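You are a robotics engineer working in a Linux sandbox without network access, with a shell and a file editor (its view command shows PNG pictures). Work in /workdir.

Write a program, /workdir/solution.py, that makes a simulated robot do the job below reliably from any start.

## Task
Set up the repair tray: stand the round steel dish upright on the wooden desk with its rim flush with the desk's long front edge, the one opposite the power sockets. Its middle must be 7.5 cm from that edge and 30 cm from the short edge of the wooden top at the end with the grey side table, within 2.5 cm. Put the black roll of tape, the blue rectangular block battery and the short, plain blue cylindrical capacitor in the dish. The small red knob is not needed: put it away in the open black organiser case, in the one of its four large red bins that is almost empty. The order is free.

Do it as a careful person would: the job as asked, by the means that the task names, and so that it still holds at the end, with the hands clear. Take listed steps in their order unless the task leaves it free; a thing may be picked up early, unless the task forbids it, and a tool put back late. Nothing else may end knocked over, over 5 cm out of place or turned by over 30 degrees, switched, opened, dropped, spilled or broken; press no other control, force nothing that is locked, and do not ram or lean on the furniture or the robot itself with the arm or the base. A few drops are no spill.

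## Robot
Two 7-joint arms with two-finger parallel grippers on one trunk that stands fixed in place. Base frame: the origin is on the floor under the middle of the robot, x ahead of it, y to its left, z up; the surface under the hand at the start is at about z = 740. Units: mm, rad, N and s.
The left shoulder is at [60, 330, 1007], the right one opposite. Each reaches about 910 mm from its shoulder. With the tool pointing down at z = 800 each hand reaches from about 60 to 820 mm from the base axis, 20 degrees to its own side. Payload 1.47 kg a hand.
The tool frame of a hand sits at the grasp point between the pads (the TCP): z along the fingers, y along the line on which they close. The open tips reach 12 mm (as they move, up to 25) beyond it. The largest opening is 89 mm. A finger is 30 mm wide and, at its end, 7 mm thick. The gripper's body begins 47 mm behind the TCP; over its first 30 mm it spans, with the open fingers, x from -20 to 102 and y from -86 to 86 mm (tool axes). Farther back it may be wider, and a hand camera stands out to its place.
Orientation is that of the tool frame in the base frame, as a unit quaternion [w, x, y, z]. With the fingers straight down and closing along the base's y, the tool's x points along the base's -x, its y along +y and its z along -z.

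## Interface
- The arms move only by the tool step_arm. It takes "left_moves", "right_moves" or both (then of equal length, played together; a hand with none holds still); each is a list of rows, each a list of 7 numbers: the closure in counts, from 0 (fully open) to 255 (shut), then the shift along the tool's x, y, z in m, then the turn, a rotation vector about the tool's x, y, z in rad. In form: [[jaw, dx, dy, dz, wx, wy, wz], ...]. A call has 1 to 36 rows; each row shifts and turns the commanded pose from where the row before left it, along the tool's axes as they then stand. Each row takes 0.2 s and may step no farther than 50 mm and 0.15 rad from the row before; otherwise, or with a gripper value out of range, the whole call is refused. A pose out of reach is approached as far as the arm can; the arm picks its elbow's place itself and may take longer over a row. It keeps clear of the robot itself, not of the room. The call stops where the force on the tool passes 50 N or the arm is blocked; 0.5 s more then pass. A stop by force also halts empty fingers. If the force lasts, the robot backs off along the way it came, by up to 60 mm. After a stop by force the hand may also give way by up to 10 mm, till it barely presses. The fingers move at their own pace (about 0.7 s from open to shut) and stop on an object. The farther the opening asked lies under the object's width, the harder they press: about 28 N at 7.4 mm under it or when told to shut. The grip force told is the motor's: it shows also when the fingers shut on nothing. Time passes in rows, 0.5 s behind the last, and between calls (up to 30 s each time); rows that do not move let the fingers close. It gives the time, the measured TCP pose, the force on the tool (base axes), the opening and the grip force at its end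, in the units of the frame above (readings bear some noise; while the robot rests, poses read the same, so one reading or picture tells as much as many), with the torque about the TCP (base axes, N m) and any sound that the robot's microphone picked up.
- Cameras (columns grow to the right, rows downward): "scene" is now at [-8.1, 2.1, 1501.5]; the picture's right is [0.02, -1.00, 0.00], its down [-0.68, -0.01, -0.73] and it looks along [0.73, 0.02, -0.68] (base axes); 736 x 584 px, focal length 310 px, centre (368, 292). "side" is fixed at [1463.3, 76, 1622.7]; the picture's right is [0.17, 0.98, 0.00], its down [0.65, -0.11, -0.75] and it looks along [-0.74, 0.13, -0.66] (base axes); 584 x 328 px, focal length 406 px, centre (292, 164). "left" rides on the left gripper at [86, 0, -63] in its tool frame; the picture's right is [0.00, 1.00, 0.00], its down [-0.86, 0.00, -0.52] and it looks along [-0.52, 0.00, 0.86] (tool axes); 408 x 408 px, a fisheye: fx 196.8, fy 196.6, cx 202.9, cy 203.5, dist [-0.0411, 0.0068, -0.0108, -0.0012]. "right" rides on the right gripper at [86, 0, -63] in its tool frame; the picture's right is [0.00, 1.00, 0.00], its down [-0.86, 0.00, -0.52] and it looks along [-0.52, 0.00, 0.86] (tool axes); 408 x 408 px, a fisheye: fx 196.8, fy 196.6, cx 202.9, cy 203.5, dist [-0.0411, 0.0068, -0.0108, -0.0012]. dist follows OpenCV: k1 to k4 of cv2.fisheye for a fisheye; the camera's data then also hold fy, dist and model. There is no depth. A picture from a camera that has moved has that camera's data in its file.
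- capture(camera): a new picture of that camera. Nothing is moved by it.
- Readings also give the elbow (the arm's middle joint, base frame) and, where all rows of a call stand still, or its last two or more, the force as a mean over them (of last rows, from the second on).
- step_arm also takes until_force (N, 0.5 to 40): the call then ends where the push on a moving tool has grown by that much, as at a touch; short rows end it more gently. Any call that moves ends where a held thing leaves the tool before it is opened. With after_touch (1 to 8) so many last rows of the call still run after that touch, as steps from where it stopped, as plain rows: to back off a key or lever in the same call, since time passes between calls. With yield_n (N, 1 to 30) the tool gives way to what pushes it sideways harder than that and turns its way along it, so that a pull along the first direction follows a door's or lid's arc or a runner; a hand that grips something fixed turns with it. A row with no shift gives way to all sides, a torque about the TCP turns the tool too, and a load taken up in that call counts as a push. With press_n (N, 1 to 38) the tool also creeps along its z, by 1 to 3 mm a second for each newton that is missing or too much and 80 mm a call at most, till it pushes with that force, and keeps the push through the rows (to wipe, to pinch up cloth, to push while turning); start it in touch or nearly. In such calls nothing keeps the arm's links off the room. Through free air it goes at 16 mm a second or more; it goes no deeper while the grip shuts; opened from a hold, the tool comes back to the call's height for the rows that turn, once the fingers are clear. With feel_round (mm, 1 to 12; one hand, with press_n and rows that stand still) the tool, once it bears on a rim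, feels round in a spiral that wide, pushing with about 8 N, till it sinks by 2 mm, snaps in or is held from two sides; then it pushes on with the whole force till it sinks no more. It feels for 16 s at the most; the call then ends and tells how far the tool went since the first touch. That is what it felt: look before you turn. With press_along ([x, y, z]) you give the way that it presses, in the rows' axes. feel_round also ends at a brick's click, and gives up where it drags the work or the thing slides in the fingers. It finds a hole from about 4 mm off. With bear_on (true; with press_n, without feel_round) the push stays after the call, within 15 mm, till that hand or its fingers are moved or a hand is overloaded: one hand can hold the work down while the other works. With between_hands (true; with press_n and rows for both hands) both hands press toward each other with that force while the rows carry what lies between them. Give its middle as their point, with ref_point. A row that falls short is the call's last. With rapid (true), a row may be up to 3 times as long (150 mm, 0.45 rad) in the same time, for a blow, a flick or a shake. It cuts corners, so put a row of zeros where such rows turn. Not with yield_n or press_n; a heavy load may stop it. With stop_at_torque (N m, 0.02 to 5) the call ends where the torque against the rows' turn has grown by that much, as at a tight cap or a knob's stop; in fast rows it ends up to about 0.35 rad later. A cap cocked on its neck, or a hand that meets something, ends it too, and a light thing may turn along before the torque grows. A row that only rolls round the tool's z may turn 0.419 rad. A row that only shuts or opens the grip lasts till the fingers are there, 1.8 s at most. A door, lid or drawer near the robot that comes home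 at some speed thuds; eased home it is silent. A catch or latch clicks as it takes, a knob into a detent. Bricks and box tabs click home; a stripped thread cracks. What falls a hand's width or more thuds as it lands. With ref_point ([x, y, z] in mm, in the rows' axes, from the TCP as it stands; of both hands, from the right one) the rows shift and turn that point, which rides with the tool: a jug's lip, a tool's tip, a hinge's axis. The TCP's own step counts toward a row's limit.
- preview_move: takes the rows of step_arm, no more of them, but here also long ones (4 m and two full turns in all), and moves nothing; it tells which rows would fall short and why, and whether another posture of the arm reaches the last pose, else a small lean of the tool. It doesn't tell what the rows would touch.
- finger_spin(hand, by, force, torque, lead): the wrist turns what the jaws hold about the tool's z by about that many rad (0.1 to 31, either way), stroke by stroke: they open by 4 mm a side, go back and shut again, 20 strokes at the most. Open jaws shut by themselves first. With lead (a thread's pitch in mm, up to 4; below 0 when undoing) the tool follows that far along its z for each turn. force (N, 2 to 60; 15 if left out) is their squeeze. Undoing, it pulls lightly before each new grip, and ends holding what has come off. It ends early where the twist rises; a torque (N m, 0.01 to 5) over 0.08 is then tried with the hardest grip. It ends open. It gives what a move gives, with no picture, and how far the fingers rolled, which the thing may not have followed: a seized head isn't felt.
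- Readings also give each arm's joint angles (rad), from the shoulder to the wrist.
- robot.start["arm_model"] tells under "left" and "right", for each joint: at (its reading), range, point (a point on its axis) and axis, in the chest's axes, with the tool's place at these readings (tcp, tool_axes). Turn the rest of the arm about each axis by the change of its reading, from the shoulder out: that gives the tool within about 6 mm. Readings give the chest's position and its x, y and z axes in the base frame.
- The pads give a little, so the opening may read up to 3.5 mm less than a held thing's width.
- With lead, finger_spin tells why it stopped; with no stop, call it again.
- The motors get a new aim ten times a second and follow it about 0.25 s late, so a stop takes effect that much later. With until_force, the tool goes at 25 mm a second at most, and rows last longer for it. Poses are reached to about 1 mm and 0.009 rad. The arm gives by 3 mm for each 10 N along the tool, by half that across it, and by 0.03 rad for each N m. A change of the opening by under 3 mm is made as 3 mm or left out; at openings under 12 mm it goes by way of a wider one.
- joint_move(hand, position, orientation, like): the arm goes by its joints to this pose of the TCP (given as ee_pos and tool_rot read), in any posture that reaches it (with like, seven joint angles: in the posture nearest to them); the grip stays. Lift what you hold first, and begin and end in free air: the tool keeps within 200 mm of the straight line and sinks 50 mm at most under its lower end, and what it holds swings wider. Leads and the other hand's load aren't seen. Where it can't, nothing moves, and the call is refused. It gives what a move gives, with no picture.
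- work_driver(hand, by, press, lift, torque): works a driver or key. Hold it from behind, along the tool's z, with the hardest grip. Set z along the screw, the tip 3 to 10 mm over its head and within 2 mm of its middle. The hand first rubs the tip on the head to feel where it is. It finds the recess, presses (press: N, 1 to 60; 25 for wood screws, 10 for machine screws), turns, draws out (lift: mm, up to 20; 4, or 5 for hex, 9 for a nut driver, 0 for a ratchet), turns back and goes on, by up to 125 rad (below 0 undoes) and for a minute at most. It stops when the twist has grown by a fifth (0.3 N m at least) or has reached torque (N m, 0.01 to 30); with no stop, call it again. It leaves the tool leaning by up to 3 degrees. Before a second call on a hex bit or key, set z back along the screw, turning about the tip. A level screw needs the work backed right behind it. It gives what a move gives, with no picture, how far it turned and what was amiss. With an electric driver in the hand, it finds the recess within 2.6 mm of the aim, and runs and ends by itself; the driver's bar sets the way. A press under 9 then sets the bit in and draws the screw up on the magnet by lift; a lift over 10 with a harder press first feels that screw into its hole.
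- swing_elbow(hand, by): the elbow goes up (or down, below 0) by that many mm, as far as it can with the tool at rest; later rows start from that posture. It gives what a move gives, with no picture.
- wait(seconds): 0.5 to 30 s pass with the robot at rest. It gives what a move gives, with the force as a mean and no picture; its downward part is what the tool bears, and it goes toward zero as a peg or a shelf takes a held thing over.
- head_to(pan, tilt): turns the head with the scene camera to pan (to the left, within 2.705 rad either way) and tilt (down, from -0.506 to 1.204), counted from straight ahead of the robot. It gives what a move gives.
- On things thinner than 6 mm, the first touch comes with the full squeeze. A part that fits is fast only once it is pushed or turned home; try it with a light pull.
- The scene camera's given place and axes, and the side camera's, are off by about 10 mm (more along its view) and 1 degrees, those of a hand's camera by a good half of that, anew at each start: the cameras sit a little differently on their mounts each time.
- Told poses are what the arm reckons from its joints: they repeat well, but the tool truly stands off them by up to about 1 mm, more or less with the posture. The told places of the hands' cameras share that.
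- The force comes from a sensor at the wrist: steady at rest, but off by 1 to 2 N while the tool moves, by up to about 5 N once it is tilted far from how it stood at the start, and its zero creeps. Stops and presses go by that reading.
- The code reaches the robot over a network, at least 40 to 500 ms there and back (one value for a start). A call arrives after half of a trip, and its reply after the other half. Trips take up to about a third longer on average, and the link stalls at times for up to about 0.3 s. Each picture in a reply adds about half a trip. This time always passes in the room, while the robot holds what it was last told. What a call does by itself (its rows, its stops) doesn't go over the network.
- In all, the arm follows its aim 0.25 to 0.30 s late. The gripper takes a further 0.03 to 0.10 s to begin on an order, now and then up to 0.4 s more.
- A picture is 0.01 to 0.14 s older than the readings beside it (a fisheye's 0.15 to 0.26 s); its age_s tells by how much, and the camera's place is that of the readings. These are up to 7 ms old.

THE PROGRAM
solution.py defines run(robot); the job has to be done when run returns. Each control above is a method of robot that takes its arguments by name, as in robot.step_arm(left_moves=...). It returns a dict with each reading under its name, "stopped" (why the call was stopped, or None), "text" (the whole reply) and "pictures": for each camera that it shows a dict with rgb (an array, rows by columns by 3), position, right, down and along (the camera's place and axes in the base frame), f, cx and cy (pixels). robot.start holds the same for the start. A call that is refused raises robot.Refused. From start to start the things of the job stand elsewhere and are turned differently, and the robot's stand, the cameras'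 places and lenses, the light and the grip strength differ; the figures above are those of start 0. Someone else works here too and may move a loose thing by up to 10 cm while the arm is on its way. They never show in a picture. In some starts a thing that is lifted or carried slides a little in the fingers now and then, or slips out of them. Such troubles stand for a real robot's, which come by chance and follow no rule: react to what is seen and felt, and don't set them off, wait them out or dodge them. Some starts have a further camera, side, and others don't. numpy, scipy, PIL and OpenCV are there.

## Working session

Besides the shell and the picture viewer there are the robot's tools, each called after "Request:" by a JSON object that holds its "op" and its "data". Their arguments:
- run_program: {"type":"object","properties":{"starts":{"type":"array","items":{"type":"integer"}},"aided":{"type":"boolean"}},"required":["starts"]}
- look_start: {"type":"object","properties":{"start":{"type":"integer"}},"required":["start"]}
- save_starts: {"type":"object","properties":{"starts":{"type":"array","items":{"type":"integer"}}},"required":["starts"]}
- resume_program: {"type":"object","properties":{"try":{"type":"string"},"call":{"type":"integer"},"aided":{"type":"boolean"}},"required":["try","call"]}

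Start 0 reads:
time_s: 0.0
left_ee_pos: [390.8, 320.5, 1070.1]
left_tool_rot: [0.0, 0.0, 1.0, 0.0]
left_contact_force: [0.0, 0.0, 0.0]
left_wrist_torque: [0.0, 0.0, 0.0]
left_opening: 88.8
left_grasp_force: 0.2
left_joint angles: [1.08, -0.75, -0.714, 2.187, -0.463, 1.571, -2.625]
left_elbow: [10.1, 497.1, 1247.8]
right_ee_pos: [516.2, -43.1, 1030.1]
right_tool_rot: [0.0, 0.0, 1.0, 0.0]
right_contact_force: [0.0, 0.0, 0.0]
right_wrist_torque: [0.0, 0.0, 0.0]
right_opening: 88.8
right_grasp_force: 0.1
right_joint angles: [0.185, 0.225, 0.429, 1.602, -0.096, 1.333, -2.513]
right_elbow: [166.1, -288.0, 1282.0]
chest position: [0.1, -0.1, 1007.1]
chest axes: [[1.0, -0.0002, 0.0], [0.0002, 1.0, 0.0], [0.0, 0.0, 1.0]]
head pan, tilt: [0.021, 0.75]
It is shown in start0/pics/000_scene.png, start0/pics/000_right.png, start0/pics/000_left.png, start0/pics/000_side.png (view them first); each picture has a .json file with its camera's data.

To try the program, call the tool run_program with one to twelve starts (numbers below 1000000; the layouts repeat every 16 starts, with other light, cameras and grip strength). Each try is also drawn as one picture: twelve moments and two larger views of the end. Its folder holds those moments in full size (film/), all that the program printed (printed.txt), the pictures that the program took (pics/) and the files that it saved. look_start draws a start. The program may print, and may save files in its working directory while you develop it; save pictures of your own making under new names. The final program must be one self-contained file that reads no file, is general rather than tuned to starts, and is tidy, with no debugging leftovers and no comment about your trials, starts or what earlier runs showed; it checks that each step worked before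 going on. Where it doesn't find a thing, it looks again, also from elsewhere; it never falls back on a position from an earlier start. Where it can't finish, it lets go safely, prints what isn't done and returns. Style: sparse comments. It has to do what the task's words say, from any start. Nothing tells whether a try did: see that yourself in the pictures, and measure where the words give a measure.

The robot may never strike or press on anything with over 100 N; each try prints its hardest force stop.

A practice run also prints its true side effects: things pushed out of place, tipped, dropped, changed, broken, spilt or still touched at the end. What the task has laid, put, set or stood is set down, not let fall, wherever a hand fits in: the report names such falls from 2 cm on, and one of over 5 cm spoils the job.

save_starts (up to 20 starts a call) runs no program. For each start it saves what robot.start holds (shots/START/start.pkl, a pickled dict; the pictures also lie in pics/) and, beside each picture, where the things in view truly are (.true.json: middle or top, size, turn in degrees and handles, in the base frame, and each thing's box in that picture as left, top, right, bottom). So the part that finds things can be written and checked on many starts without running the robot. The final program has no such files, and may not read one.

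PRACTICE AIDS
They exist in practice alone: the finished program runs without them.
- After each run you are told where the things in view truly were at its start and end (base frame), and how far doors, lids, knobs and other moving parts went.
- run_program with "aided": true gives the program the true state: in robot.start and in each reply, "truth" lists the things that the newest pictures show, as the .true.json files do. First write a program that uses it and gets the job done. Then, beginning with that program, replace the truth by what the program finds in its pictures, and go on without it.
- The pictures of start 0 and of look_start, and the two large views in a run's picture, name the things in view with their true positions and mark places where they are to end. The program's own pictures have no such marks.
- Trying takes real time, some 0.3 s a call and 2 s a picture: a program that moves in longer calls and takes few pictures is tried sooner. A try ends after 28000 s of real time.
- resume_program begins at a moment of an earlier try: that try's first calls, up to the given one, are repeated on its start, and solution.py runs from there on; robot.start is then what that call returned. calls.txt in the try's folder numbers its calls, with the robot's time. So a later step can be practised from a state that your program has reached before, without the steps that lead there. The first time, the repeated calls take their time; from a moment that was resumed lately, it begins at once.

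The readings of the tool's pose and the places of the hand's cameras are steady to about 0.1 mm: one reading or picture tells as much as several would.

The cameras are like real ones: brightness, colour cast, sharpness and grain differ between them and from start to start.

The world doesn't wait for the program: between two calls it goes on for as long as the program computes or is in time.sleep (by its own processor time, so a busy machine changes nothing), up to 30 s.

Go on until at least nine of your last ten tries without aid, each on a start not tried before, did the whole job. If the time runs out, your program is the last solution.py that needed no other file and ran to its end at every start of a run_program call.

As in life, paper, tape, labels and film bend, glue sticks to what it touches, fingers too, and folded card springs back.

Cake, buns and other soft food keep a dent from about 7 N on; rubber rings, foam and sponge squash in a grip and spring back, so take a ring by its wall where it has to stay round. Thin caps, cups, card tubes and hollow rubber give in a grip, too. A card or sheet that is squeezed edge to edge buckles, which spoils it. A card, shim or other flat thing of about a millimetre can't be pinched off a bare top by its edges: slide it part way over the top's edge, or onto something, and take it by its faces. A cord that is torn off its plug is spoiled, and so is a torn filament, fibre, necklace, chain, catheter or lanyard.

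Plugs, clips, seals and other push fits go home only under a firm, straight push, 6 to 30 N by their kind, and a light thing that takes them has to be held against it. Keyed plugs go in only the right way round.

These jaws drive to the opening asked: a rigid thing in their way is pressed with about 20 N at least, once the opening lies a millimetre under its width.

```bash
cd /workdir; ls -laR . | head -50; cat start0/pics/*.json; nproc; free -g; python3 -c "import cv2, numpy, scipy; print(cv2.__version__, numpy.__version__, scipy.__version__)"; python3 --version; pip list 2>/dev/null
```

```text
.:
total 16
drwxr-xr-x  4 agent agent 4096 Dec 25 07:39 .
drwxr-xr-x 22 root  root  4096 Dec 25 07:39 ..
drwxr-xr-x  2 agent agent 4096 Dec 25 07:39 pics
drwxr-xr-x  3 agent agent 4096 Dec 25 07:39 start0

./pics:
total 8
drwxr-xr-x 2 agent agent 4096 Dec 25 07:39 .
drwxr-xr-x 4 agent agent 4096 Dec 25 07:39 ..

./start0:
total 12
drwxr-xr-x 3 agent agent 4096 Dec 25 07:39 .
drwxr-xr-x 4 agent agent 4096 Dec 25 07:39 ..
drwxr-xr-x 2 agent agent 4096 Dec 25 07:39 pics

./start0/pics:
total 1356
drwxr-xr-x 2 agent agent   4096 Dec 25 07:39 .
drwxr-xr-x 3 agent agent   4096 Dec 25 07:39 ..
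-rw-r--r-- 1 agent agent    270 Jan  1  1970 000_left.json
-rw-r--r-- 1 agent agent 235359 Jan  1  1970 000_left.png
-rw-r--r-- 1 agent agent    270 Jan  1  1970 000_right.json
-rw-r--r-- 1 agent agent 231698 Jan  1  1970 000_right.png
-rw-r--r-- 1 agent agent    193 Jan  1  1970 000_scene.json
-rw-r--r-- 1 agent agent 599266 Jan  1  1970 000_scene.png
-rw-r--r-- 1 agent agent    194 Jan  1  1970 000_side.json
-rw-r--r-- 1 agent agent 289433 Jan  1  1970 000_side.png
{"position": [304.6, 321.0, 1133.6], "right": [-0.0, 1.0, -0.0009], "down": [0.8559, 0.0004, 0.5173], "along": [0.5173, -0.0007, -0.8559], "f": 196.8, "cx": 202.9, "cy": 203.5, "fy": 196.6, "dist": [-0.0411, 0.0068, -0.0108, -0.0012], "model": "fisheye", "age_s": 0.199}{"position": [430.1, -42.6, 1093.1], "right": [0.0005, 1.0, -0.0013], "down": [0.8553, 0.0003, 0.518], "along": [0.518, -0.0014, -0.8553], "f": 196.8, "cx": 202.9, "cy": 203.5, "fy": 196.6, "dist": [-0.0411, 0.0068, -0.0108, -0.0012], "model": "fisheye", "age_s": 0.236}{"position": [-8.1, 2.1, 1501.5], "right": [0.0214, -0.9998, 0.0], "down": [-0.6824, -0.0146, -0.7308], "along": [0.7307, 0.0157, -0.6825], "f": 310.4, "cx": 368.0, "cy": 292.0, "age_s": 0.051}{"position": [1463.3, 76.0, 1622.7], "right": [0.1742, 0.9847, 0.0], "down": [0.6489, -0.1148, -0.7522], "along": [-0.7406, 0.1311, -0.659], "f": 405.5, "cx": 292.0, "cy": 164.0, "age_s": 0.032}2
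               total        used        free      shared  buff/cache   available
Mem:               3           0           3           0           0           3
Swap:              0           0           0
4.12.0 2.3.5 1.16.1
Python 3.13.15
```

View /workdir/start0/pics/000_scene.png

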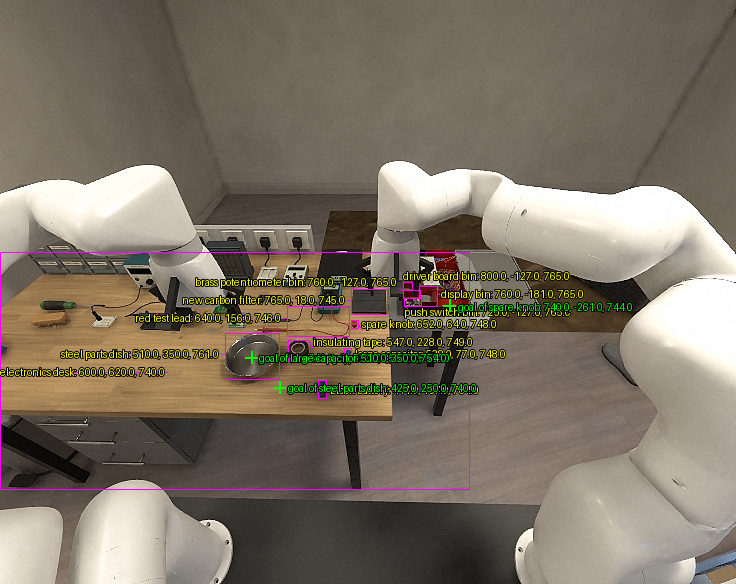

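View /workdir/start0/pics/000_right.png

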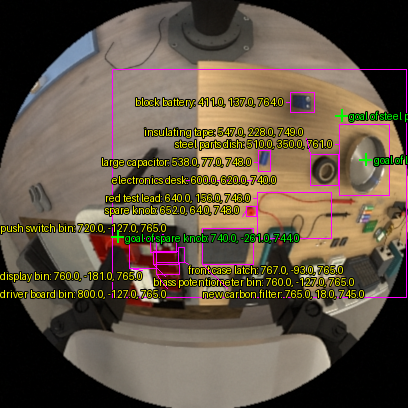

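View /workdir/start0/pics/000_left.png

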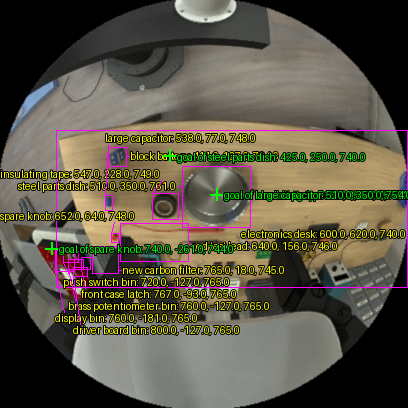

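View /workdir/start0/pics/000_side.png

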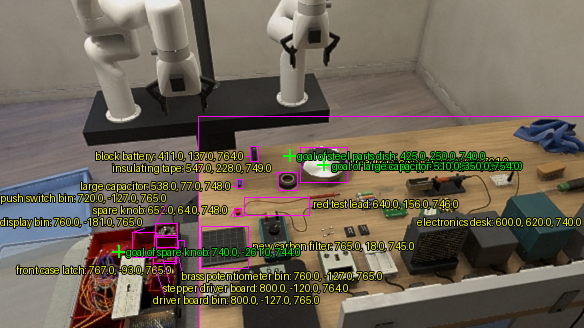

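Request:
{"op": "save_starts", "data": {"starts": [0,1,2,3,4,5,6,7,8,9,10,11,12,13,14,15]}}

```text
shots/0: start.pkl, pics/000_scene.true.json, pics/000_right.true.json, pics/000_left.true.json, pics/000_side.true.json
shots/1: start.pkl, pics/000_scene.true.json, pics/000_right.true.json, pics/000_left.true.json, pics/000_side.true.json
shots/2: start.pkl, pics/000_scene.true.json, pics/000_right.true.json, pics/000_left.true.json, pics/000_side.true.json
shots/3: start.pkl, pics/000_scene.true.json, pics/000_right.true.json, pics/000_left.true.json, pics/000_side.true.json
shots/4: start.pkl, pics/000_scene.true.json, pics/000_right.true.json, pics/000_left.true.json, pics/000_side.true.json
shots/5: start.pkl, pics/000_scene.true.json, pics/000_right.true.json, pics/000_left.true.json, pics/000_side.true.json
shots/6: start.pkl, pics/000_scene.true.json, pics/000_right.true.json, pics/000_left.true.json, pics/000_side.true.json
shots/7: start.pkl, pics/000_scene.true.json, pics/000_right.true.json, pics/000_left.true.json, pics/000_side.true.json
shots/8: start.pkl, pics/000_scene.true.json, pics/000_right.true.json, pics/000_left.true.json, pics/000_side.true.json
shots/9: start.pkl, pics/000_scene.true.json, pics/000_right.true.json, pics/000_left.true.json, pics/000_side.true.json
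shots/10: start.pkl, pics/000_scene.true.json, pics/000_right.true.json, pics/000_left.true.json, pics/000_side.true.json
shots/11: start.pkl, pics/000_scene.true.json, pics/000_right.true.json, pics/000_left.true.json, pics/000_side.true.json
shots/12: start.pkl, pics/000_scene.true.json, pics/000_right.true.json, pics/000_left.true.json, pics/000_side.true.json
shots/13: start.pkl, pics/000_scene.true.json, pics/000_right.true.json, pics/000_left.true.json, pics/000_side.true.json
shots/14: start.pkl, pics/000_scene.true.json, pics/000_right.true.json, pics/000_left.true.json, pics/000_side.true.json
shots/15: start.pkl, pics/000_scene.true.json, pics/000_right.true.json, pics/000_left.true.json, pics/000_side.true.json
```

```bash
cd /workdir; ls -R shots/0; cat shots/0/pics/000_scene.true.json; echo; cat shots/0/pics/000_side.true.json; python3 -c "
import pickle
d=pickle.load(open('shots/0/start.pkl','rb'))
for k,v in d.items():
    if k=='pictures':
        for c,p in v.items(): print(c,{a:(b if a!='rgb' else b.shape) for a,b in p.items()})
    else: print(k,repr(v))
"
```

```text
shots/0:
pics
start.pkl

shots/0/pics:
000_left.json
000_left.png
000_left.true.json
000_right.json
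000_right.png
000_right.true.json
000_scene.json
000_scene.png
000_scene.true.json
000_side.json
000_side.png
000_side.true.json
{"time_s": 0.0, "things": [{"name": "steel parts dish", "centre": [510.0, 350.0, 761.0], "size": [150.0, 146.0, 42.0], "yaw": -90.0, "tilt": 0, "foot_top_z": [740.0, 782.0], "box": [225, 333, 279, 379]}, {"name": "electronics desk", "top": [600.0, 620.0, 740.0], "size": [1100.0, 440.0], "yaw": -90.0, "box": [0, 252, 469, 489]}, {"name": "insulating tape", "centre": [547.0, 228.0, 749.0], "size": [62.0, 62.0, 19.0], "yaw": -83.0, "tilt": 0, "foot_top_z": [740.0, 759.0], "box": [288, 340, 309, 361]}, {"name": "parts dish", "top": [510.0, 350.0, 754.0], "size": [94.0, 94.0], "yaw": -90.0}, {"name": "block battery", "centre": [411.0, 137.0, 764.0], "size": [26.0, 18.0, 48.0], "yaw": -174.0, "tilt": 0, "foot_top_z": [740.0, 788.0], "box": [318, 380, 326, 398]}, {"name": "large capacitor", "centre": [538.0, 77.0, 748.0], "size": [16.0, 38.0, 16.0], "yaw": -98.0, "tilt": 0, "foot_top_z": [740.0, 756.0], "box": [344, 348, 351, 360]}, {"name": "spare knob", "centre": [652.0, 64.0, 748.0], "size": [20.0, 17.0, 17.0], "yaw": 22.0, "tilt": 0, "foot_top_z": [740.0, 757.0], "box": [351, 320, 358, 328]}, {"name": "front corner bin", "top": [740.0, -261.0, 744.0], "size": [97.0, 72.0], "yaw": -90.0}, {"name": "push switch bin", "centre": [720.0, -127.0, 765.0], "size": [54.0, 40.0, 45.0], "yaw": -90.0, "tilt": 0, "foot_top_z": [743.0, 788.0], "box": [404, 298, 421, 306]}, {"name": "front case latch", "centre": [767.0, -93.0, 765.0], "handles": [[767.0, -94.0, 757.0]], "moves": "turns", "axis": [-1.0, 0.0, 0.0], "pivot": [767.0, -94.0, 779.0], "now": 178.0, "shut_open": [0.0, 178.0]}, {"name": "red test lead", "centre": [640.0, 156.0, 746.0], "corners": [[628.0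, 281.0, 745.0], [628.0, 281.0, 745.0], [616.0, 94.0, 742.0], [654.0, 86.0, 742.0]], "top_z": 783.0, "box": [287, 306, 349, 336]}, {"name": "brass potentiometer bin", "centre": [760.0, -127.0, 765.0], "size": [54.0, 40.0, 45.0], "yaw": -90.0, "tilt": 0, "foot_top_z": [743.0, 788.0], "box": [403, 290, 420, 298]}, {"name": "new carbon filter", "centre": [765.0, 18.0, 745.0], "size": [120.0, 10.0, 114.0], "yaw": -90.0, "tilt": 90, "foot_top_z": [740.0, 750.0], "box": [351, 289, 387, 314]}, {"name": "display bin", "centre": [760.0, -181.0, 765.0], "size": [53.0, 79.0, 45.0], "yaw": -90.0, "tilt": 0, "foot_top_z": [743.0, 788.0], "box": [419, 286, 437, 306]}, {"name": "stepper driver board", "centre": [800.0, -120.0, 764.0], "size": [32.0, 34.0, 9.0], "yaw": -89.0, "tilt": 0, "foot_top_z": [760.0, 769.0]}, {"name": "driver board bin", "centre": [800.0, -127.0, 765.0], "size": [54.0, 40.0, 45.0], "yaw": -90.0, "tilt": 0, "foot_top_z": [743.0, 788.0], "box": [403, 282, 412, 290]}]}
{"time_s": 0.0, "things": [{"name": "steel parts dish", "centre": [510.0, 350.0, 761.0], "size": [150.0, 146.0, 42.0], "yaw": -90.0, "tilt": 0, "foot_top_z": [740.0, 782.0], "box": [300, 147, 347, 182]}, {"name": "electronics desk", "top": [600.0, 620.0, 740.0], "size": [1100.0, 440.0], "yaw": -90.0, "box": [198, 116, 584, 328]}, {"name": "insulating tape", "centre": [547.0, 228.0, 749.0], "size": [62.0, 62.0, 19.0], "yaw": -83.0, "tilt": 0, "foot_top_z": [740.0, 759.0], "box": [278, 172, 297, 190]}, {"name": "parts dish", "top": [510.0, 350.0, 754.0], "size": [94.0, 94.0], "yaw": -90.0}, {"name": "block battery", "centre": [411.0, 137.0, 764.0], "size": [26.0, 18.0, 48.0], "yaw": -174.0, "tilt": 0, "foot_top_z": [740.0, 788.0], "box": [250, 146, 258, 161]}, {"name": "large capacitor", "centre": [538.0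, 77.0, 748.0], "size": [16.0, 38.0, 16.0], "yaw": -98.0, "tilt": 0, "foot_top_z": [740.0, 756.0], "box": [237, 179, 242, 188]}, {"name": "spare knob", "centre": [652.0, 64.0, 748.0], "size": [20.0, 17.0, 17.0], "yaw": 22.0, "tilt": 0, "foot_top_z": [740.0, 757.0], "box": [234, 208, 241, 216]}, {"name": "front corner bin", "top": [740.0, -261.0, 744.0], "size": [97.0, 72.0], "yaw": -90.0}, {"name": "push switch bin", "centre": [720.0, -127.0, 765.0], "size": [54.0, 40.0, 45.0], "yaw": -90.0, "tilt": 0, "foot_top_z": [743.0, 788.0], "box": [155, 223, 177, 237]}, {"name": "front case latch", "centre": [767.0, -93.0, 765.0], "handles": [[767.0, -94.0, 757.0]], "moves": "turns", "axis": [-1.0, 0.0, 0.0], "pivot": [767.0, -94.0, 779.0], "now": 178.0, "shut_open": [0.0, 178.0], "box": [178, 240, 184, 253]}, {"name": "red test lead", "centre": [640.0, 156.0, 746.0], "corners": [[628.0, 281.0, 745.0], [628.0, 281.0, 745.0], [616.0, 94.0, 742.0], [654.0, 86.0, 742.0]], "top_z": 783.0, "box": [244, 197, 309, 215]}, {"name": "brass potentiometer bin", "centre": [760.0, -127.0, 765.0], "size": [54.0, 40.0, 45.0], "yaw": -90.0, "tilt": 0, "foot_top_z": [743.0, 788.0], "box": [154, 235, 177, 250]}, {"name": "new carbon filter", "centre": [765.0, 18.0, 745.0], "size": [120.0, 10.0, 114.0], "yaw": -90.0, "tilt": 90, "foot_top_z": [740.0, 750.0], "box": [201, 226, 248, 268]}, {"name": "display bin", "centre": [760.0, -181.0, 765.0], "size": [53.0, 79.0, 45.0], "yaw": -90.0, "tilt": 0, "foot_top_z": [743.0, 788.0], "box": [132, 232, 156, 257]}, {"name": "stepper driver board", "centre": [800.0, -120.0, 764.0], "size": [32.0, 34.0, 9.0], "yaw": -89.0, "tilt": 0, "foot_top_z": [760.0, 769.0], "box": [163, 254, 175, 261]}, {"name": "driver board bin", "centre": [800.0, -127.0, 765.0], "size":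 [54.0, 40.0, 45.0], "yaw": -90.0, "tilt": 0, "foot_top_z": [743.0, 788.0], "box": [153, 247, 176, 263]}]}stopped None
text 'time_s: 0.0\nleft_ee_pos: [390.8, 320.5, 1070.1]\nleft_tool_rot: [0.0, 0.0, 1.0, 0.0]\nleft_contact_force: [0.0, 0.0, 0.0]\nleft_wrist_torque: [0.0, 0.0, 0.0]\nleft_opening: 88.8\nleft_grasp_force: 0.2\nleft_joint angles: [1.08, -0.75, -0.714, 2.187, -0.463, 1.571, -2.625]\nleft_elbow: [10.1, 497.1, 1247.8]\nright_ee_pos: [516.2, -43.1, 1030.1]\nright_tool_rot: [0.0, 0.0, 1.0, 0.0]\nright_contact_force: [0.0, 0.0, 0.0]\nright_wrist_torque: [0.0, 0.0, 0.0]\nright_opening: 88.8\nright_grasp_force: 0.1\nright_joint angles: [0.185, 0.225, 0.429, 1.602, -0.096, 1.333, -2.513]\nright_elbow: [166.1, -288.0, 1282.0]\nchest position: [0.1, -0.1, 1007.1]\nchest axes: [[1.0, -0.0002, 0.0], [0.0002, 1.0, 0.0], [0.0, 0.0, 1.0]]\nhead pan, tilt: [0.021, 0.75]'
time_s 0.0
left_ee_pos [390.8, 320.5, 1070.1]
left_tool_rot [0.0, 0.0, 1.0, 0.0]
left_contact_force [0.0, 0.0, 0.0]
left_wrist_torque [0.0, 0.0, 0.0]
left_opening 88.8
left_grasp_force 0.2
left_joint angles [1.08, -0.75, -0.714, 2.187, -0.463, 1.571, -2.625]
left_elbow [10.1, 497.1, 1247.8]
right_ee_pos [516.2, -43.1, 1030.1]
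right_tool_rot [0.0, 0.0, 1.0, 0.0]
right_contact_force [0.0, 0.0, 0.0]
right_wrist_torque [0.0, 0.0, 0.0]
right_opening 88.8
right_grasp_force 0.1
right_joint angles [0.185, 0.225, 0.429, 1.602, -0.096, 1.333, -2.513]
right_elbow [166.1, -288.0, 1282.0]
chest position [0.1, -0.1, 1007.1]
chest axes [[1.0, -0.0002, 0.0], [0.0002, 1.0, 0.0], [0.0, 0.0, 1.0]]
head pan, tilt [0.021, 0.75]
scene {'position': array([  -8.1,    2.1, 1501.5]), 'right': array([ 0.0214, -0.9998,  0.    ]), 'down': array([-0.6824, -0.0146, -0.7308]), 'along': array([ 0.7307,  0.0157, -0.6825]), 'f': 310.4, 'cx': 368.0, 'cy': 292.0, 'age_s': 0.051, 'rgb': (584, 736, 3)}
right {'position': array([ 430.1,  -42.6, 1093.1]), 'right': array([ 5.0e-04,  1.0e+00, -1.3e-03]), 'down': array([8.553e-01, 3.000e-04, 5.180e-01]), 'along': array([ 0.518 , -0.0014, -0.8553]), 'f': 196.8, 'cx': 202.9, 'cy': 203.5, 'fy': 196.6, 'dist': array([-0.0411,  0.0068, -0.0108, -0.0012]), 'model': 'fisheye', 'age_s': 0.236, 'rgb': (408, 408, 3)}
left {'position': array([ 304.6,  321. , 1133.6]), 'right': array([-0.e+00,  1.e+00, -9.e-04]), 'down': array([8.559e-01, 4.000e-04, 5.173e-01]), 'along': array([ 5.173e-01, -7.000e-04, -8.559e-01]), 'f': 196.8, 'cx': 202.9, 'cy': 203.5, 'fy': 196.6, 'dist': array([-0.0411,  0.0068, -0.0108, -0.0012]), 'model': 'fisheye', 'age_s': 0.199, 'rgb': (408, 408, 3)}
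side {'position': array([1463.3,   76. , 1622.7]), 'right': array([0.1742, 0.9847, 0.    ]), 'down': array([ 0.6489, -0.1148, -0.7522]), 'along': array([-0.7406,  0.1311, -0.659 ]), 'f': 405.5, 'cx': 292.0, 'cy': 164.0, 'age_s': 0.032, 'rgb': (328, 584, 3)}
arm_model {'left': {'at': [1.08001, -0.75119, -0.71349, 2.18672, -0.46304, 1.57027, -2.62515], 'range': [[-3.05433, 3.05433], [-2.02458, 2.05949], [-3.05433, 3.05433], [-0.05236, 3.15905], [-3.05433, 3.05433], [-1.65806, 3.10669], [-3.05433, 3.05433]], 'point': [[60.0, 330.0, 0.0], [60.0, 330.0, 0.0], [-34.2, 506.4, 214.2], [9.7, 497.0, 241.3], [324.7, 357.9, 310.2], [324.7, 357.9, 310.2], [390.8, 320.4, 213.1]], 'axis': [[0.0, 0.0, -1.0], [0.882, 0.4713, 0.0], [0.3216, -0.6019, -0.7309], [0.4413, 0.7783, -0.4467], [-0.8696, 0.4938, 0.0012], [0.4938, 0.8696, -0.0001], [0.0006, -0.0003, 1.0]], 'slides': [False, False, False, False, False, False, False], 'tcp': [390.7, 320.4, 63.3], 'tool_axes': [[-1.0, -0.0001, 0.0006], [-0.0001, 1.0, 0.0003], [-0.0006, 0.0003, -1.0]]}, 'right': {'at': [0.18518, 0.22585, 0.4297, 1.60221, -0.09634, 1.33413, -2.51345], 'range': [[-3.05433, 3.05433], [-2.02458, 2.05949], [-3.05433, 3.05433], [-0.05236, 3.15905], [-3.05433, 3.05433], [-1.65806, 3.10669], [-3.05433, 3.05433]], 'point': [[60.0, -330.0, 0.0], [60.0, -330.0, 0.0], [124.5, -317.9, 285.6], [166.2, -287.9, 274.9], [454.7, -87.7, 269.7], [454.7, -87.7, 269.7], [516.2, -43.1, 172.7]], 'axis': [[0.0, 0.0, 1.0], [-0.184, 0.9829, 0.0], [0.2201, 0.0412, 0.9746], [-0.5663, 0.8189, 0.0933], [0.7869, 0.5709, -0.2341], [-0.5873, 0.8094, -0.0002], [0.0004, 0.0, -1.0]], 'slides': [False, False, False, False, False, False, False], 'tcp': [516.3, -43.1, 22.9], 'tool_axes': [[-1.0, 0.0004, -0.0004], [0.0004, 1.0, 0.0], [0.0004, 0.0, -1.0]]}}
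```

```bash
cd /workdir; cat > tab.py <<'E'
import json,glob,pickle
for s in range(16):
    T={}
    for f in glob.glob(f'shots/{s}/pics/*.true.json'):
        for t in json.load(open(f))['things']: T[t['name']]=t
    d=pickle.load(open(f'shots/{s}/start.pkl','rb'))
    print('==',s,list(d['pictures']),d['left_ee_pos'],d['right_ee_pos'],d['head pan, tilt'],d['chest position'], d['pictures']['scene']['f'])
    for n,t in T.items():
        if n in('steel parts dish','electronics desk','insulating tape','block battery','large capacitor','spare knob','front corner bin'):
            print('   ',n,t.get('centre',t.get('top')),t.get('size'),t.get('yaw'),t.get('tilt'))
    print('    other:',[n for n in T if n not in('steel parts dish','electronics desk','insulating tape','block battery','large capacitor','spare knob','front corner bin')])
E
python3 tab.py
```

```text
== 0 ['scene', 'right', 'left', 'side'] [390.8, 320.5, 1070.1] [516.2, -43.1, 1030.1] [0.021, 0.75] [0.1, -0.1, 1007.1] 310.4
    steel parts dish [510.0, 350.0, 761.0] [150.0, 146.0, 42.0] -90.0 0
    electronics desk [600.0, 620.0, 740.0] [1100.0, 440.0] -90.0 None
    insulating tape [547.0, 228.0, 749.0] [62.0, 62.0, 19.0] -83.0 0
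    block battery [411.0, 137.0, 764.0] [26.0, 18.0, 48.0] -174.0 0
    large capacitor [538.0, 77.0, 748.0] [16.0, 38.0, 16.0] -98.0 0
    spare knob [652.0, 64.0, 748.0] [20.0, 17.0, 17.0] 22.0 0
    front corner bin [740.0, -261.0, 744.0] [97.0, 72.0] -90.0 None
    other: ['parts dish', 'push switch bin', 'front case latch', 'red test lead', 'brass potentiometer bin', 'new carbon filter', 'display bin', 'stepper driver board', 'driver board bin']
== 1 ['scene', 'right', 'left', 'side'] [418.2, 331.9, 1063.8] [461.9, -25.5, 1093.4] [0.168, 0.911] [0.2, 0.1, 1006.9] 290.0
    steel parts dish [510.0, 350.0, 761.0] [150.0, 146.0, 42.0] -90.0 0
    electronics desk [600.0, 620.0, 740.0] [1100.0, 440.0] -90.0 None
    insulating tape [481.0, 208.0, 749.0] [62.0, 62.0, 19.0] 168.0 0
    block battery [547.0, 38.0, 764.0] [26.0, 18.0, 48.0] 134.0 0
    large capacitor [427.0, 93.0, 748.0] [16.0, 38.0, 16.0] -36.0 0
    spare knob [392.0, 18.0, 748.0] [20.0, 17.0, 17.0] 68.0 0
    other: ['parts dish', 'red probe', 'black probe', 'green rechargeable cell', 'orange rechargeable cell', 'blue rechargeable cell', 'cell tray', 'red test lead', 'push switch bin', 'purple rechargeable cell']
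== 2 ['scene', 'right', 'left', 'side'] [466.5, 466.7, 1107.1] [390.0, -41.5, 1093.6] [0.136, 0.925] [-0.1, 0.1, 1007.0] 336.4
    steel parts dish [410.0, 350.0, 761.0] [150.0, 146.0, 42.0] -90.0 0
    electronics desk [500.0, 620.0, 740.0] [1100.0, 440.0] -90.0 None
    insulating tape [364.0, 90.0, 749.0] [62.0, 62.0, 19.0] -12.0 0
    block battery [442.0, 108.0, 764.0] [26.0, 18.0, 48.0] 65.0 0
    large capacitor [485.0, 130.0, 748.0] [16.0, 38.0, 16.0] -159.0 0
    spare knob [288.0, 36.0, 748.0] [20.0, 17.0, 17.0] -135.0 0
    front corner bin [640.0, -261.0, 744.0] [97.0, 72.0] -90.0 None
    other: ['parts dish', 'green rechargeable cell', 'orange rechargeable cell', 'blue rechargeable cell', 'cell tray', 'purple rechargeable cell', 'blinker kit board', 'red probe', 'black probe']
== 3 ['scene', 'right', 'left', 'side'] [347.9, 180.3, 1107.8] [380.0, -94.7, 1090.3] [-0.044, 0.965] [0.1, -0.0, 1006.9] 350.7
    steel parts dish [510.0, 300.0, 761.0] [150.0, 146.0, 42.0] -90.0 0
    electronics desk [600.0, 570.0, 740.0] [1100.0, 440.0] -90.0 None
    insulating tape [412.0, 53.0, 749.0] [62.0, 62.0, 19.0] 175.0 0
    block battery [585.0, 148.0, 764.0] [26.0, 18.0, 48.0] -4.0 0
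    large capacitor [540.0, 92.0, 748.0] [16.0, 38.0, 16.0] -109.0 0
    spare knob [386.0, -73.0, 748.0] [20.0, 17.0, 17.0] -9.0 0
    front corner bin [740.0, -311.0, 744.0] [97.0, 72.0] -90.0 None
    other: ['parts dish']
== 4 ['scene', 'right', 'left', 'side'] [362.1, 149.1, 1096.3] [429.1, -173.4, 1068.2] [0.063, 1.073] [0.0, -0.0, 1006.9] 276.1
    steel parts dish [460.0, 250.0, 761.0] [150.0, 146.0, 42.0] -90.0 0
    electronics desk [550.0, 520.0, 740.0] [1100.0, 440.0] -90.0 None
    insulating tape [356.0, 49.0, 749.0] [62.0, 62.0, 19.0] 178.0 0
    block battery [593.0, -79.0, 764.0] [26.0, 18.0, 48.0] 36.0 0
    large capacitor [473.0, 23.0, 748.0] [16.0, 38.0, 16.0] 107.0 0
    spare knob [418.0, -107.0, 748.0] [20.0, 17.0, 17.0] -55.0 0
    front corner bin [690.0, -361.0, 744.0] [97.0, 72.0] -90.0 None
    other: ['parts dish', 'push switch bin', 'front case latch', 'red probe', 'brass potentiometer bin', 'red test lead', 'display bin', 'new carbon filter', 'black probe']
== 5 ['scene', 'right', 'left', 'side'] [501.0, 400.2, 1004.2] [382.4, -83.2, 1083.3] [0.105, 1.011] [-0.1, 0.1, 1006.8] 282.3
    steel parts dish [460.0, 300.0, 761.0] [150.0, 146.0, 42.0] -90.0 0
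    electronics desk [550.0, 570.0, 740.0] [1100.0, 440.0] -90.0 None
    insulating tape [384.0, 90.0, 749.0] [62.0, 62.0, 19.0] -61.0 0
    block battery [411.0, -8.0, 764.0] [26.0, 18.0, 48.0] 19.0 0
    large capacitor [538.0, 69.0, 748.0] [16.0, 38.0, 16.0] -45.0 0
    spare knob [517.0, 114.0, 748.0] [20.0, 17.0, 17.0] -158.0 0
    front corner bin [690.0, -311.0, 744.0] [97.0, 72.0] -90.0 None
    other: ['parts dish', 'green rechargeable cell', 'orange rechargeable cell', 'blue rechargeable cell', 'cell tray', 'purple rechargeable cell', 'red probe', 'black probe', 'blinker kit board']
== 6 ['scene', 'right', 'left', 'side'] [421.9, 327.0, 1043.4] [461.9, -29.0, 1035.8] [0.105, 0.925] [-0.0, 0.1, 1007.0] 339.3
    steel parts dish [510.0, 350.0, 761.0] [150.0, 146.0, 42.0] -90.0 0
    electronics desk [600.0, 620.0, 740.0] [1100.0, 440.0] -90.0 None
    insulating tape [396.0, 112.0, 749.0] [62.0, 62.0, 19.0] -106.0 0
    block battery [431.0, 40.0, 764.0] [26.0, 18.0, 48.0] 137.0 0
    large capacitor [519.0, 93.0, 748.0] [16.0, 38.0, 16.0] 157.0 0
    spare knob [360.0, 11.0, 748.0] [20.0, 17.0, 17.0] -137.0 0
    front corner bin [740.0, -261.0, 744.0] [97.0, 72.0] -90.0 None
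    other: ['parts dish', 'red probe', 'red test lead', 'black probe', 'push switch bin', 'green rechargeable cell', 'orange rechargeable cell', 'blue rechargeable cell', 'cell tray']
== 7 ['scene', 'right', 'left', 'side'] [359.4, 291.0, 1085.3] [501.4, -18.1, 1025.8] [0.007, 0.96] [0.0, -0.1, 1007.1] 376.9
    steel parts dish [510.0, 350.0, 761.0] [150.0, 146.0, 42.0] -90.0 0
    electronics desk [600.0, 620.0, 740.0] [1100.0, 440.0] -90.0 None
    insulating tape [409.0, 187.0, 749.0] [62.0, 62.0, 19.0] 146.0 0
    block battery [427.0, 28.0, 764.0] [26.0, 18.0, 48.0] -134.0 0
    large capacitor [557.0, 139.0, 748.0] [16.0, 38.0, 16.0] -19.0 0
    spare knob [471.0, 98.0, 748.0] [20.0, 17.0, 17.0] -157.0 0
    front corner bin [740.0, -261.0, 744.0] [97.0, 72.0] -90.0 None
    other: ['parts dish', 'red test lead', 'push switch bin', 'front case latch', 'brass potentiometer bin', 'new carbon filter', 'meter dial', 'display bin', 'stepper driver board']
== 8 ['scene', 'right', 'left', 'side'] [457.1, 240.0, 1035.6] [372.6, -120.9, 1089.7] [-0.049, 0.911] [0.2, -0.2, 1007.0] 301.9
    steel parts dish [510.0, 250.0, 761.0] [150.0, 146.0, 42.0] -90.0 0
    electronics desk [600.0, 520.0, 740.0] [1100.0, 440.0] -90.0 None
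    insulating tape [400.0, -13.0, 749.0] [62.0, 62.0, 19.0] -32.0 0
    block battery [562.0, 18.0, 764.0] [26.0, 18.0, 48.0] -77.0 0
    large capacitor [576.0, 142.0, 748.0] [16.0, 38.0, 16.0] 178.0 0
    spare knob [475.0, 46.0, 748.0] [20.0, 17.0, 17.0] -123.0 0
    front corner bin [740.0, -361.0, 744.0] [97.0, 72.0] -90.0 None
    other: ['parts dish', 'red probe', 'black probe', 'green rechargeable cell', 'orange rechargeable cell', 'blue rechargeable cell', 'cell tray', 'purple rechargeable cell', 'red test lead']
== 9 ['scene', 'right', 'left', 'side'] [435.0, 310.2, 1037.6] [442.3, -137.6, 1028.2] [0.012, 1.089] [-0.0, 0.1, 1007.0] 319.0
    steel parts dish [410.0, 300.0, 761.0] [150.0, 146.0, 42.0] -90.0 0
    electronics desk [500.0, 570.0, 740.0] [1100.0, 440.0] -90.0 None
    insulating tape [308.0, 113.0, 749.0] [62.0, 62.0, 19.0] -3.0 0
    block battery [330.0, -29.0, 764.0] [26.0, 18.0, 48.0] -84.0 0
    large capacitor [397.0, 58.0, 748.0] [16.0, 38.0, 16.0] -158.0 0
    spare knob [570.0, -87.0, 748.0] [20.0, 17.0, 17.0] -60.0 0
    front corner bin [640.0, -311.0, 744.0] [97.0, 72.0] -90.0 None
    other: ['parts dish', 'red probe', 'green rechargeable cell', 'push switch bin', 'black probe', 'orange rechargeable cell', 'blue rechargeable cell', 'cell tray', 'purple rechargeable cell']
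== 10 ['scene', 'right', 'left', 'side'] [552.0, 344.7, 1026.7] [377.2, -105.4, 1079.9] [0.105, 0.906] [-0.1, -0.1, 1007.1] 340.7
    steel parts dish [460.0, 250.0, 761.0] [150.0, 146.0, 42.0] -90.0 0
    electronics desk [550.0, 520.0, 740.0] [1100.0, 440.0] -90.0 None
    insulating tape [451.0, 99.0, 749.0] [62.0, 62.0, 19.0] -121.0 0
    block battery [339.0, -22.0, 764.0] [26.0, 18.0, 48.0] -72.0 0
    large capacitor [529.0, -34.0, 748.0] [16.0, 38.0, 16.0] -145.0 0
    spare knob [391.0, -28.0, 748.0] [20.0, 17.0, 17.0] 67.0 0
    front corner bin [690.0, -361.0, 744.0] [97.0, 72.0] -90.0 None
    other: ['parts dish', 'green rechargeable cell', 'orange rechargeable cell', 'blue rechargeable cell', 'purple rechargeable cell', 'cell tray', 'red probe', 'blinker kit board', 'black probe']
== 11 ['scene', 'right', 'left', 'side'] [400.9, 314.9, 1044.0] [454.4, -88.4, 1032.2] [0.08, 0.864] [0.0, 0.0, 1007.1] 381.7
    steel parts dish [460.0, 350.0, 761.0] [150.0, 146.0, 42.0] -90.0 0
    electronics desk [550.0, 620.0, 740.0] [1100.0, 440.0] -90.0 None
    insulating tape [419.0, 162.0, 749.0] [62.0, 62.0, 19.0] -51.0 0
    block battery [458.0, 34.0, 764.0] [26.0, 18.0, 48.0] 171.0 0
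    large capacitor [329.0, 128.0, 748.0] [16.0, 38.0, 16.0] -132.0 0
    spare knob [448.0, 71.0, 748.0] [20.0, 17.0, 17.0] -54.0 0
    front corner bin [690.0, -261.0, 744.0] [97.0, 72.0] -90.0 None
    other: ['parts dish', 'red probe', 'push switch bin', 'black probe', 'front case latch', 'brass potentiometer bin', 'green rechargeable cell', 'display bin', 'orange rechargeable cell']
== 12 ['scene', 'right', 'left', 'side'] [352.9, 169.2, 1095.6] [440.5, -141.9, 1034.6] [0.127, 1.147] [0.0, 0.2, 1006.9] 280.2
    steel parts dish [410.0, 250.0, 761.0] [150.0, 146.0, 42.0] -90.0 0
    electronics desk [500.0, 520.0, 740.0] [1100.0, 440.0] -90.0 None
    insulating tape [344.0, 70.0, 749.0] [62.0, 62.0, 19.0] -6.0 0
    block battery [294.0, -84.0, 764.0] [26.0, 18.0, 48.0] 105.0 0
    large capacitor [285.0, -18.0, 748.0] [16.0, 38.0, 16.0] -43.0 0
    spare knob [543.0, -39.0, 748.0] [20.0, 17.0, 17.0] 137.0 0
    front corner bin [640.0, -361.0, 744.0] [97.0, 72.0] -90.0 None
    other: ['parts dish', 'push switch bin', 'front case latch', 'brass potentiometer bin', 'red test lead', 'new carbon filter', 'display bin', 'driver board bin', 'meter dial']
== 13 ['scene', 'right', 'left', 'side'] [359.4, 155.8, 1087.5] [446.1, -122.3, 1015.0] [-0.009, 0.906] [0.2, -0.2, 1007.0] 367.9
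    steel parts dish [410.0, 250.0, 761.0] [150.0, 146.0, 42.0] -90.0 0
    electronics desk [500.0, 520.0, 740.0] [1100.0, 440.0] -90.0 None
    insulating tape [359.0, 64.0, 749.0] [62.0, 62.0, 19.0] 25.0 0
    block battery [357.0, -131.0, 764.0] [26.0, 18.0, 48.0] -107.0 0
    large capacitor [479.0, 87.0, 748.0] [16.0, 38.0, 16.0] -60.0 0
    spare knob [294.0, -14.0, 748.0] [20.0, 17.0, 17.0] -73.0 0
    front corner bin [640.0, -361.0, 744.0] [97.0, 72.0] -90.0 None
    other: ['parts dish', 'push switch bin', 'red test lead', 'front case latch', 'brass potentiometer bin', 'new carbon filter', 'meter dial', 'display bin', 'driver board bin']
== 14 ['scene', 'right', 'left', 'side'] [426.2, 383.7, 1004.7] [453.2, -92.6, 1017.9] [0.082, 1.007] [0.1, -0.1, 1007.0] 376.9
    steel parts dish [410.0, 300.0, 761.0] [150.0, 146.0, 42.0] -90.0 0
    electronics desk [500.0, 570.0, 740.0] [1100.0, 440.0] -90.0 None
    insulating tape [288.0, 136.0, 749.0] [62.0, 62.0, 19.0] 15.0 0
    block battery [443.0, 43.0, 764.0] [26.0, 18.0, 48.0] 131.0 0
    large capacitor [319.0, 66.0, 748.0] [16.0, 38.0, 16.0] -8.0 0
    spare knob [417.0, 100.0, 748.0] [20.0, 17.0, 17.0] -24.0 0
    front corner bin [640.0, -311.0, 744.0] [97.0, 72.0] -90.0 None
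    other: ['parts dish', 'green rechargeable cell', 'orange rechargeable cell', 'blue rechargeable cell', 'red probe', 'cell tray', 'purple rechargeable cell', 'black probe', 'push switch bin']
== 15 ['scene', 'right', 'left', 'side'] [385.8, 254.1, 1064.0] [453.5, -92.8, 1053.1] [-0.052, 1.07] [0.2, -0.2, 1007.1] 331.4
    steel parts dish [460.0, 300.0, 761.0] [150.0, 146.0, 42.0] -90.0 0
    electronics desk [550.0, 570.0, 740.0] [1100.0, 440.0] -90.0 None
    insulating tape [465.0, 97.0, 749.0] [62.0, 62.0, 19.0] 101.0 0
    block battery [623.0, -7.0, 764.0] [26.0, 18.0, 48.0] 172.0 0
    large capacitor [458.0, 6.0, 748.0] [16.0, 38.0, 16.0] 146.0 0
    spare knob [385.0, -25.0, 748.0] [20.0, 17.0, 17.0] 148.0 0
    front corner bin [690.0, -311.0, 744.0] [97.0, 72.0] -90.0 None
    other: ['parts dish', 'red probe', 'push switch bin', 'red test lead', 'front case latch', 'black probe', 'brass potentiometer bin', 'green rechargeable cell', 'new carbon filter']
```

```bash
cd /workdir; mkdir -p view; cat > mont.py <<'E'
import pickle,cv2,numpy as np,sys
def load(s): return pickle.load(open(f'shots/{s}/start.pkl','rb'))
d=load(0)
for c,p in d['pictures'].items():
    im=cv2.resize(p['rgb'],None,fx=2.5 if c!='scene' else 2,fy=2.5 if c!='scene' else 2,interpolation=cv2.INTER_CUBIC)
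    cv2.imwrite(f'view/s0_{c}.png',im[...,::-1])
E
python3 mont.py
```

```text
(no output)
```

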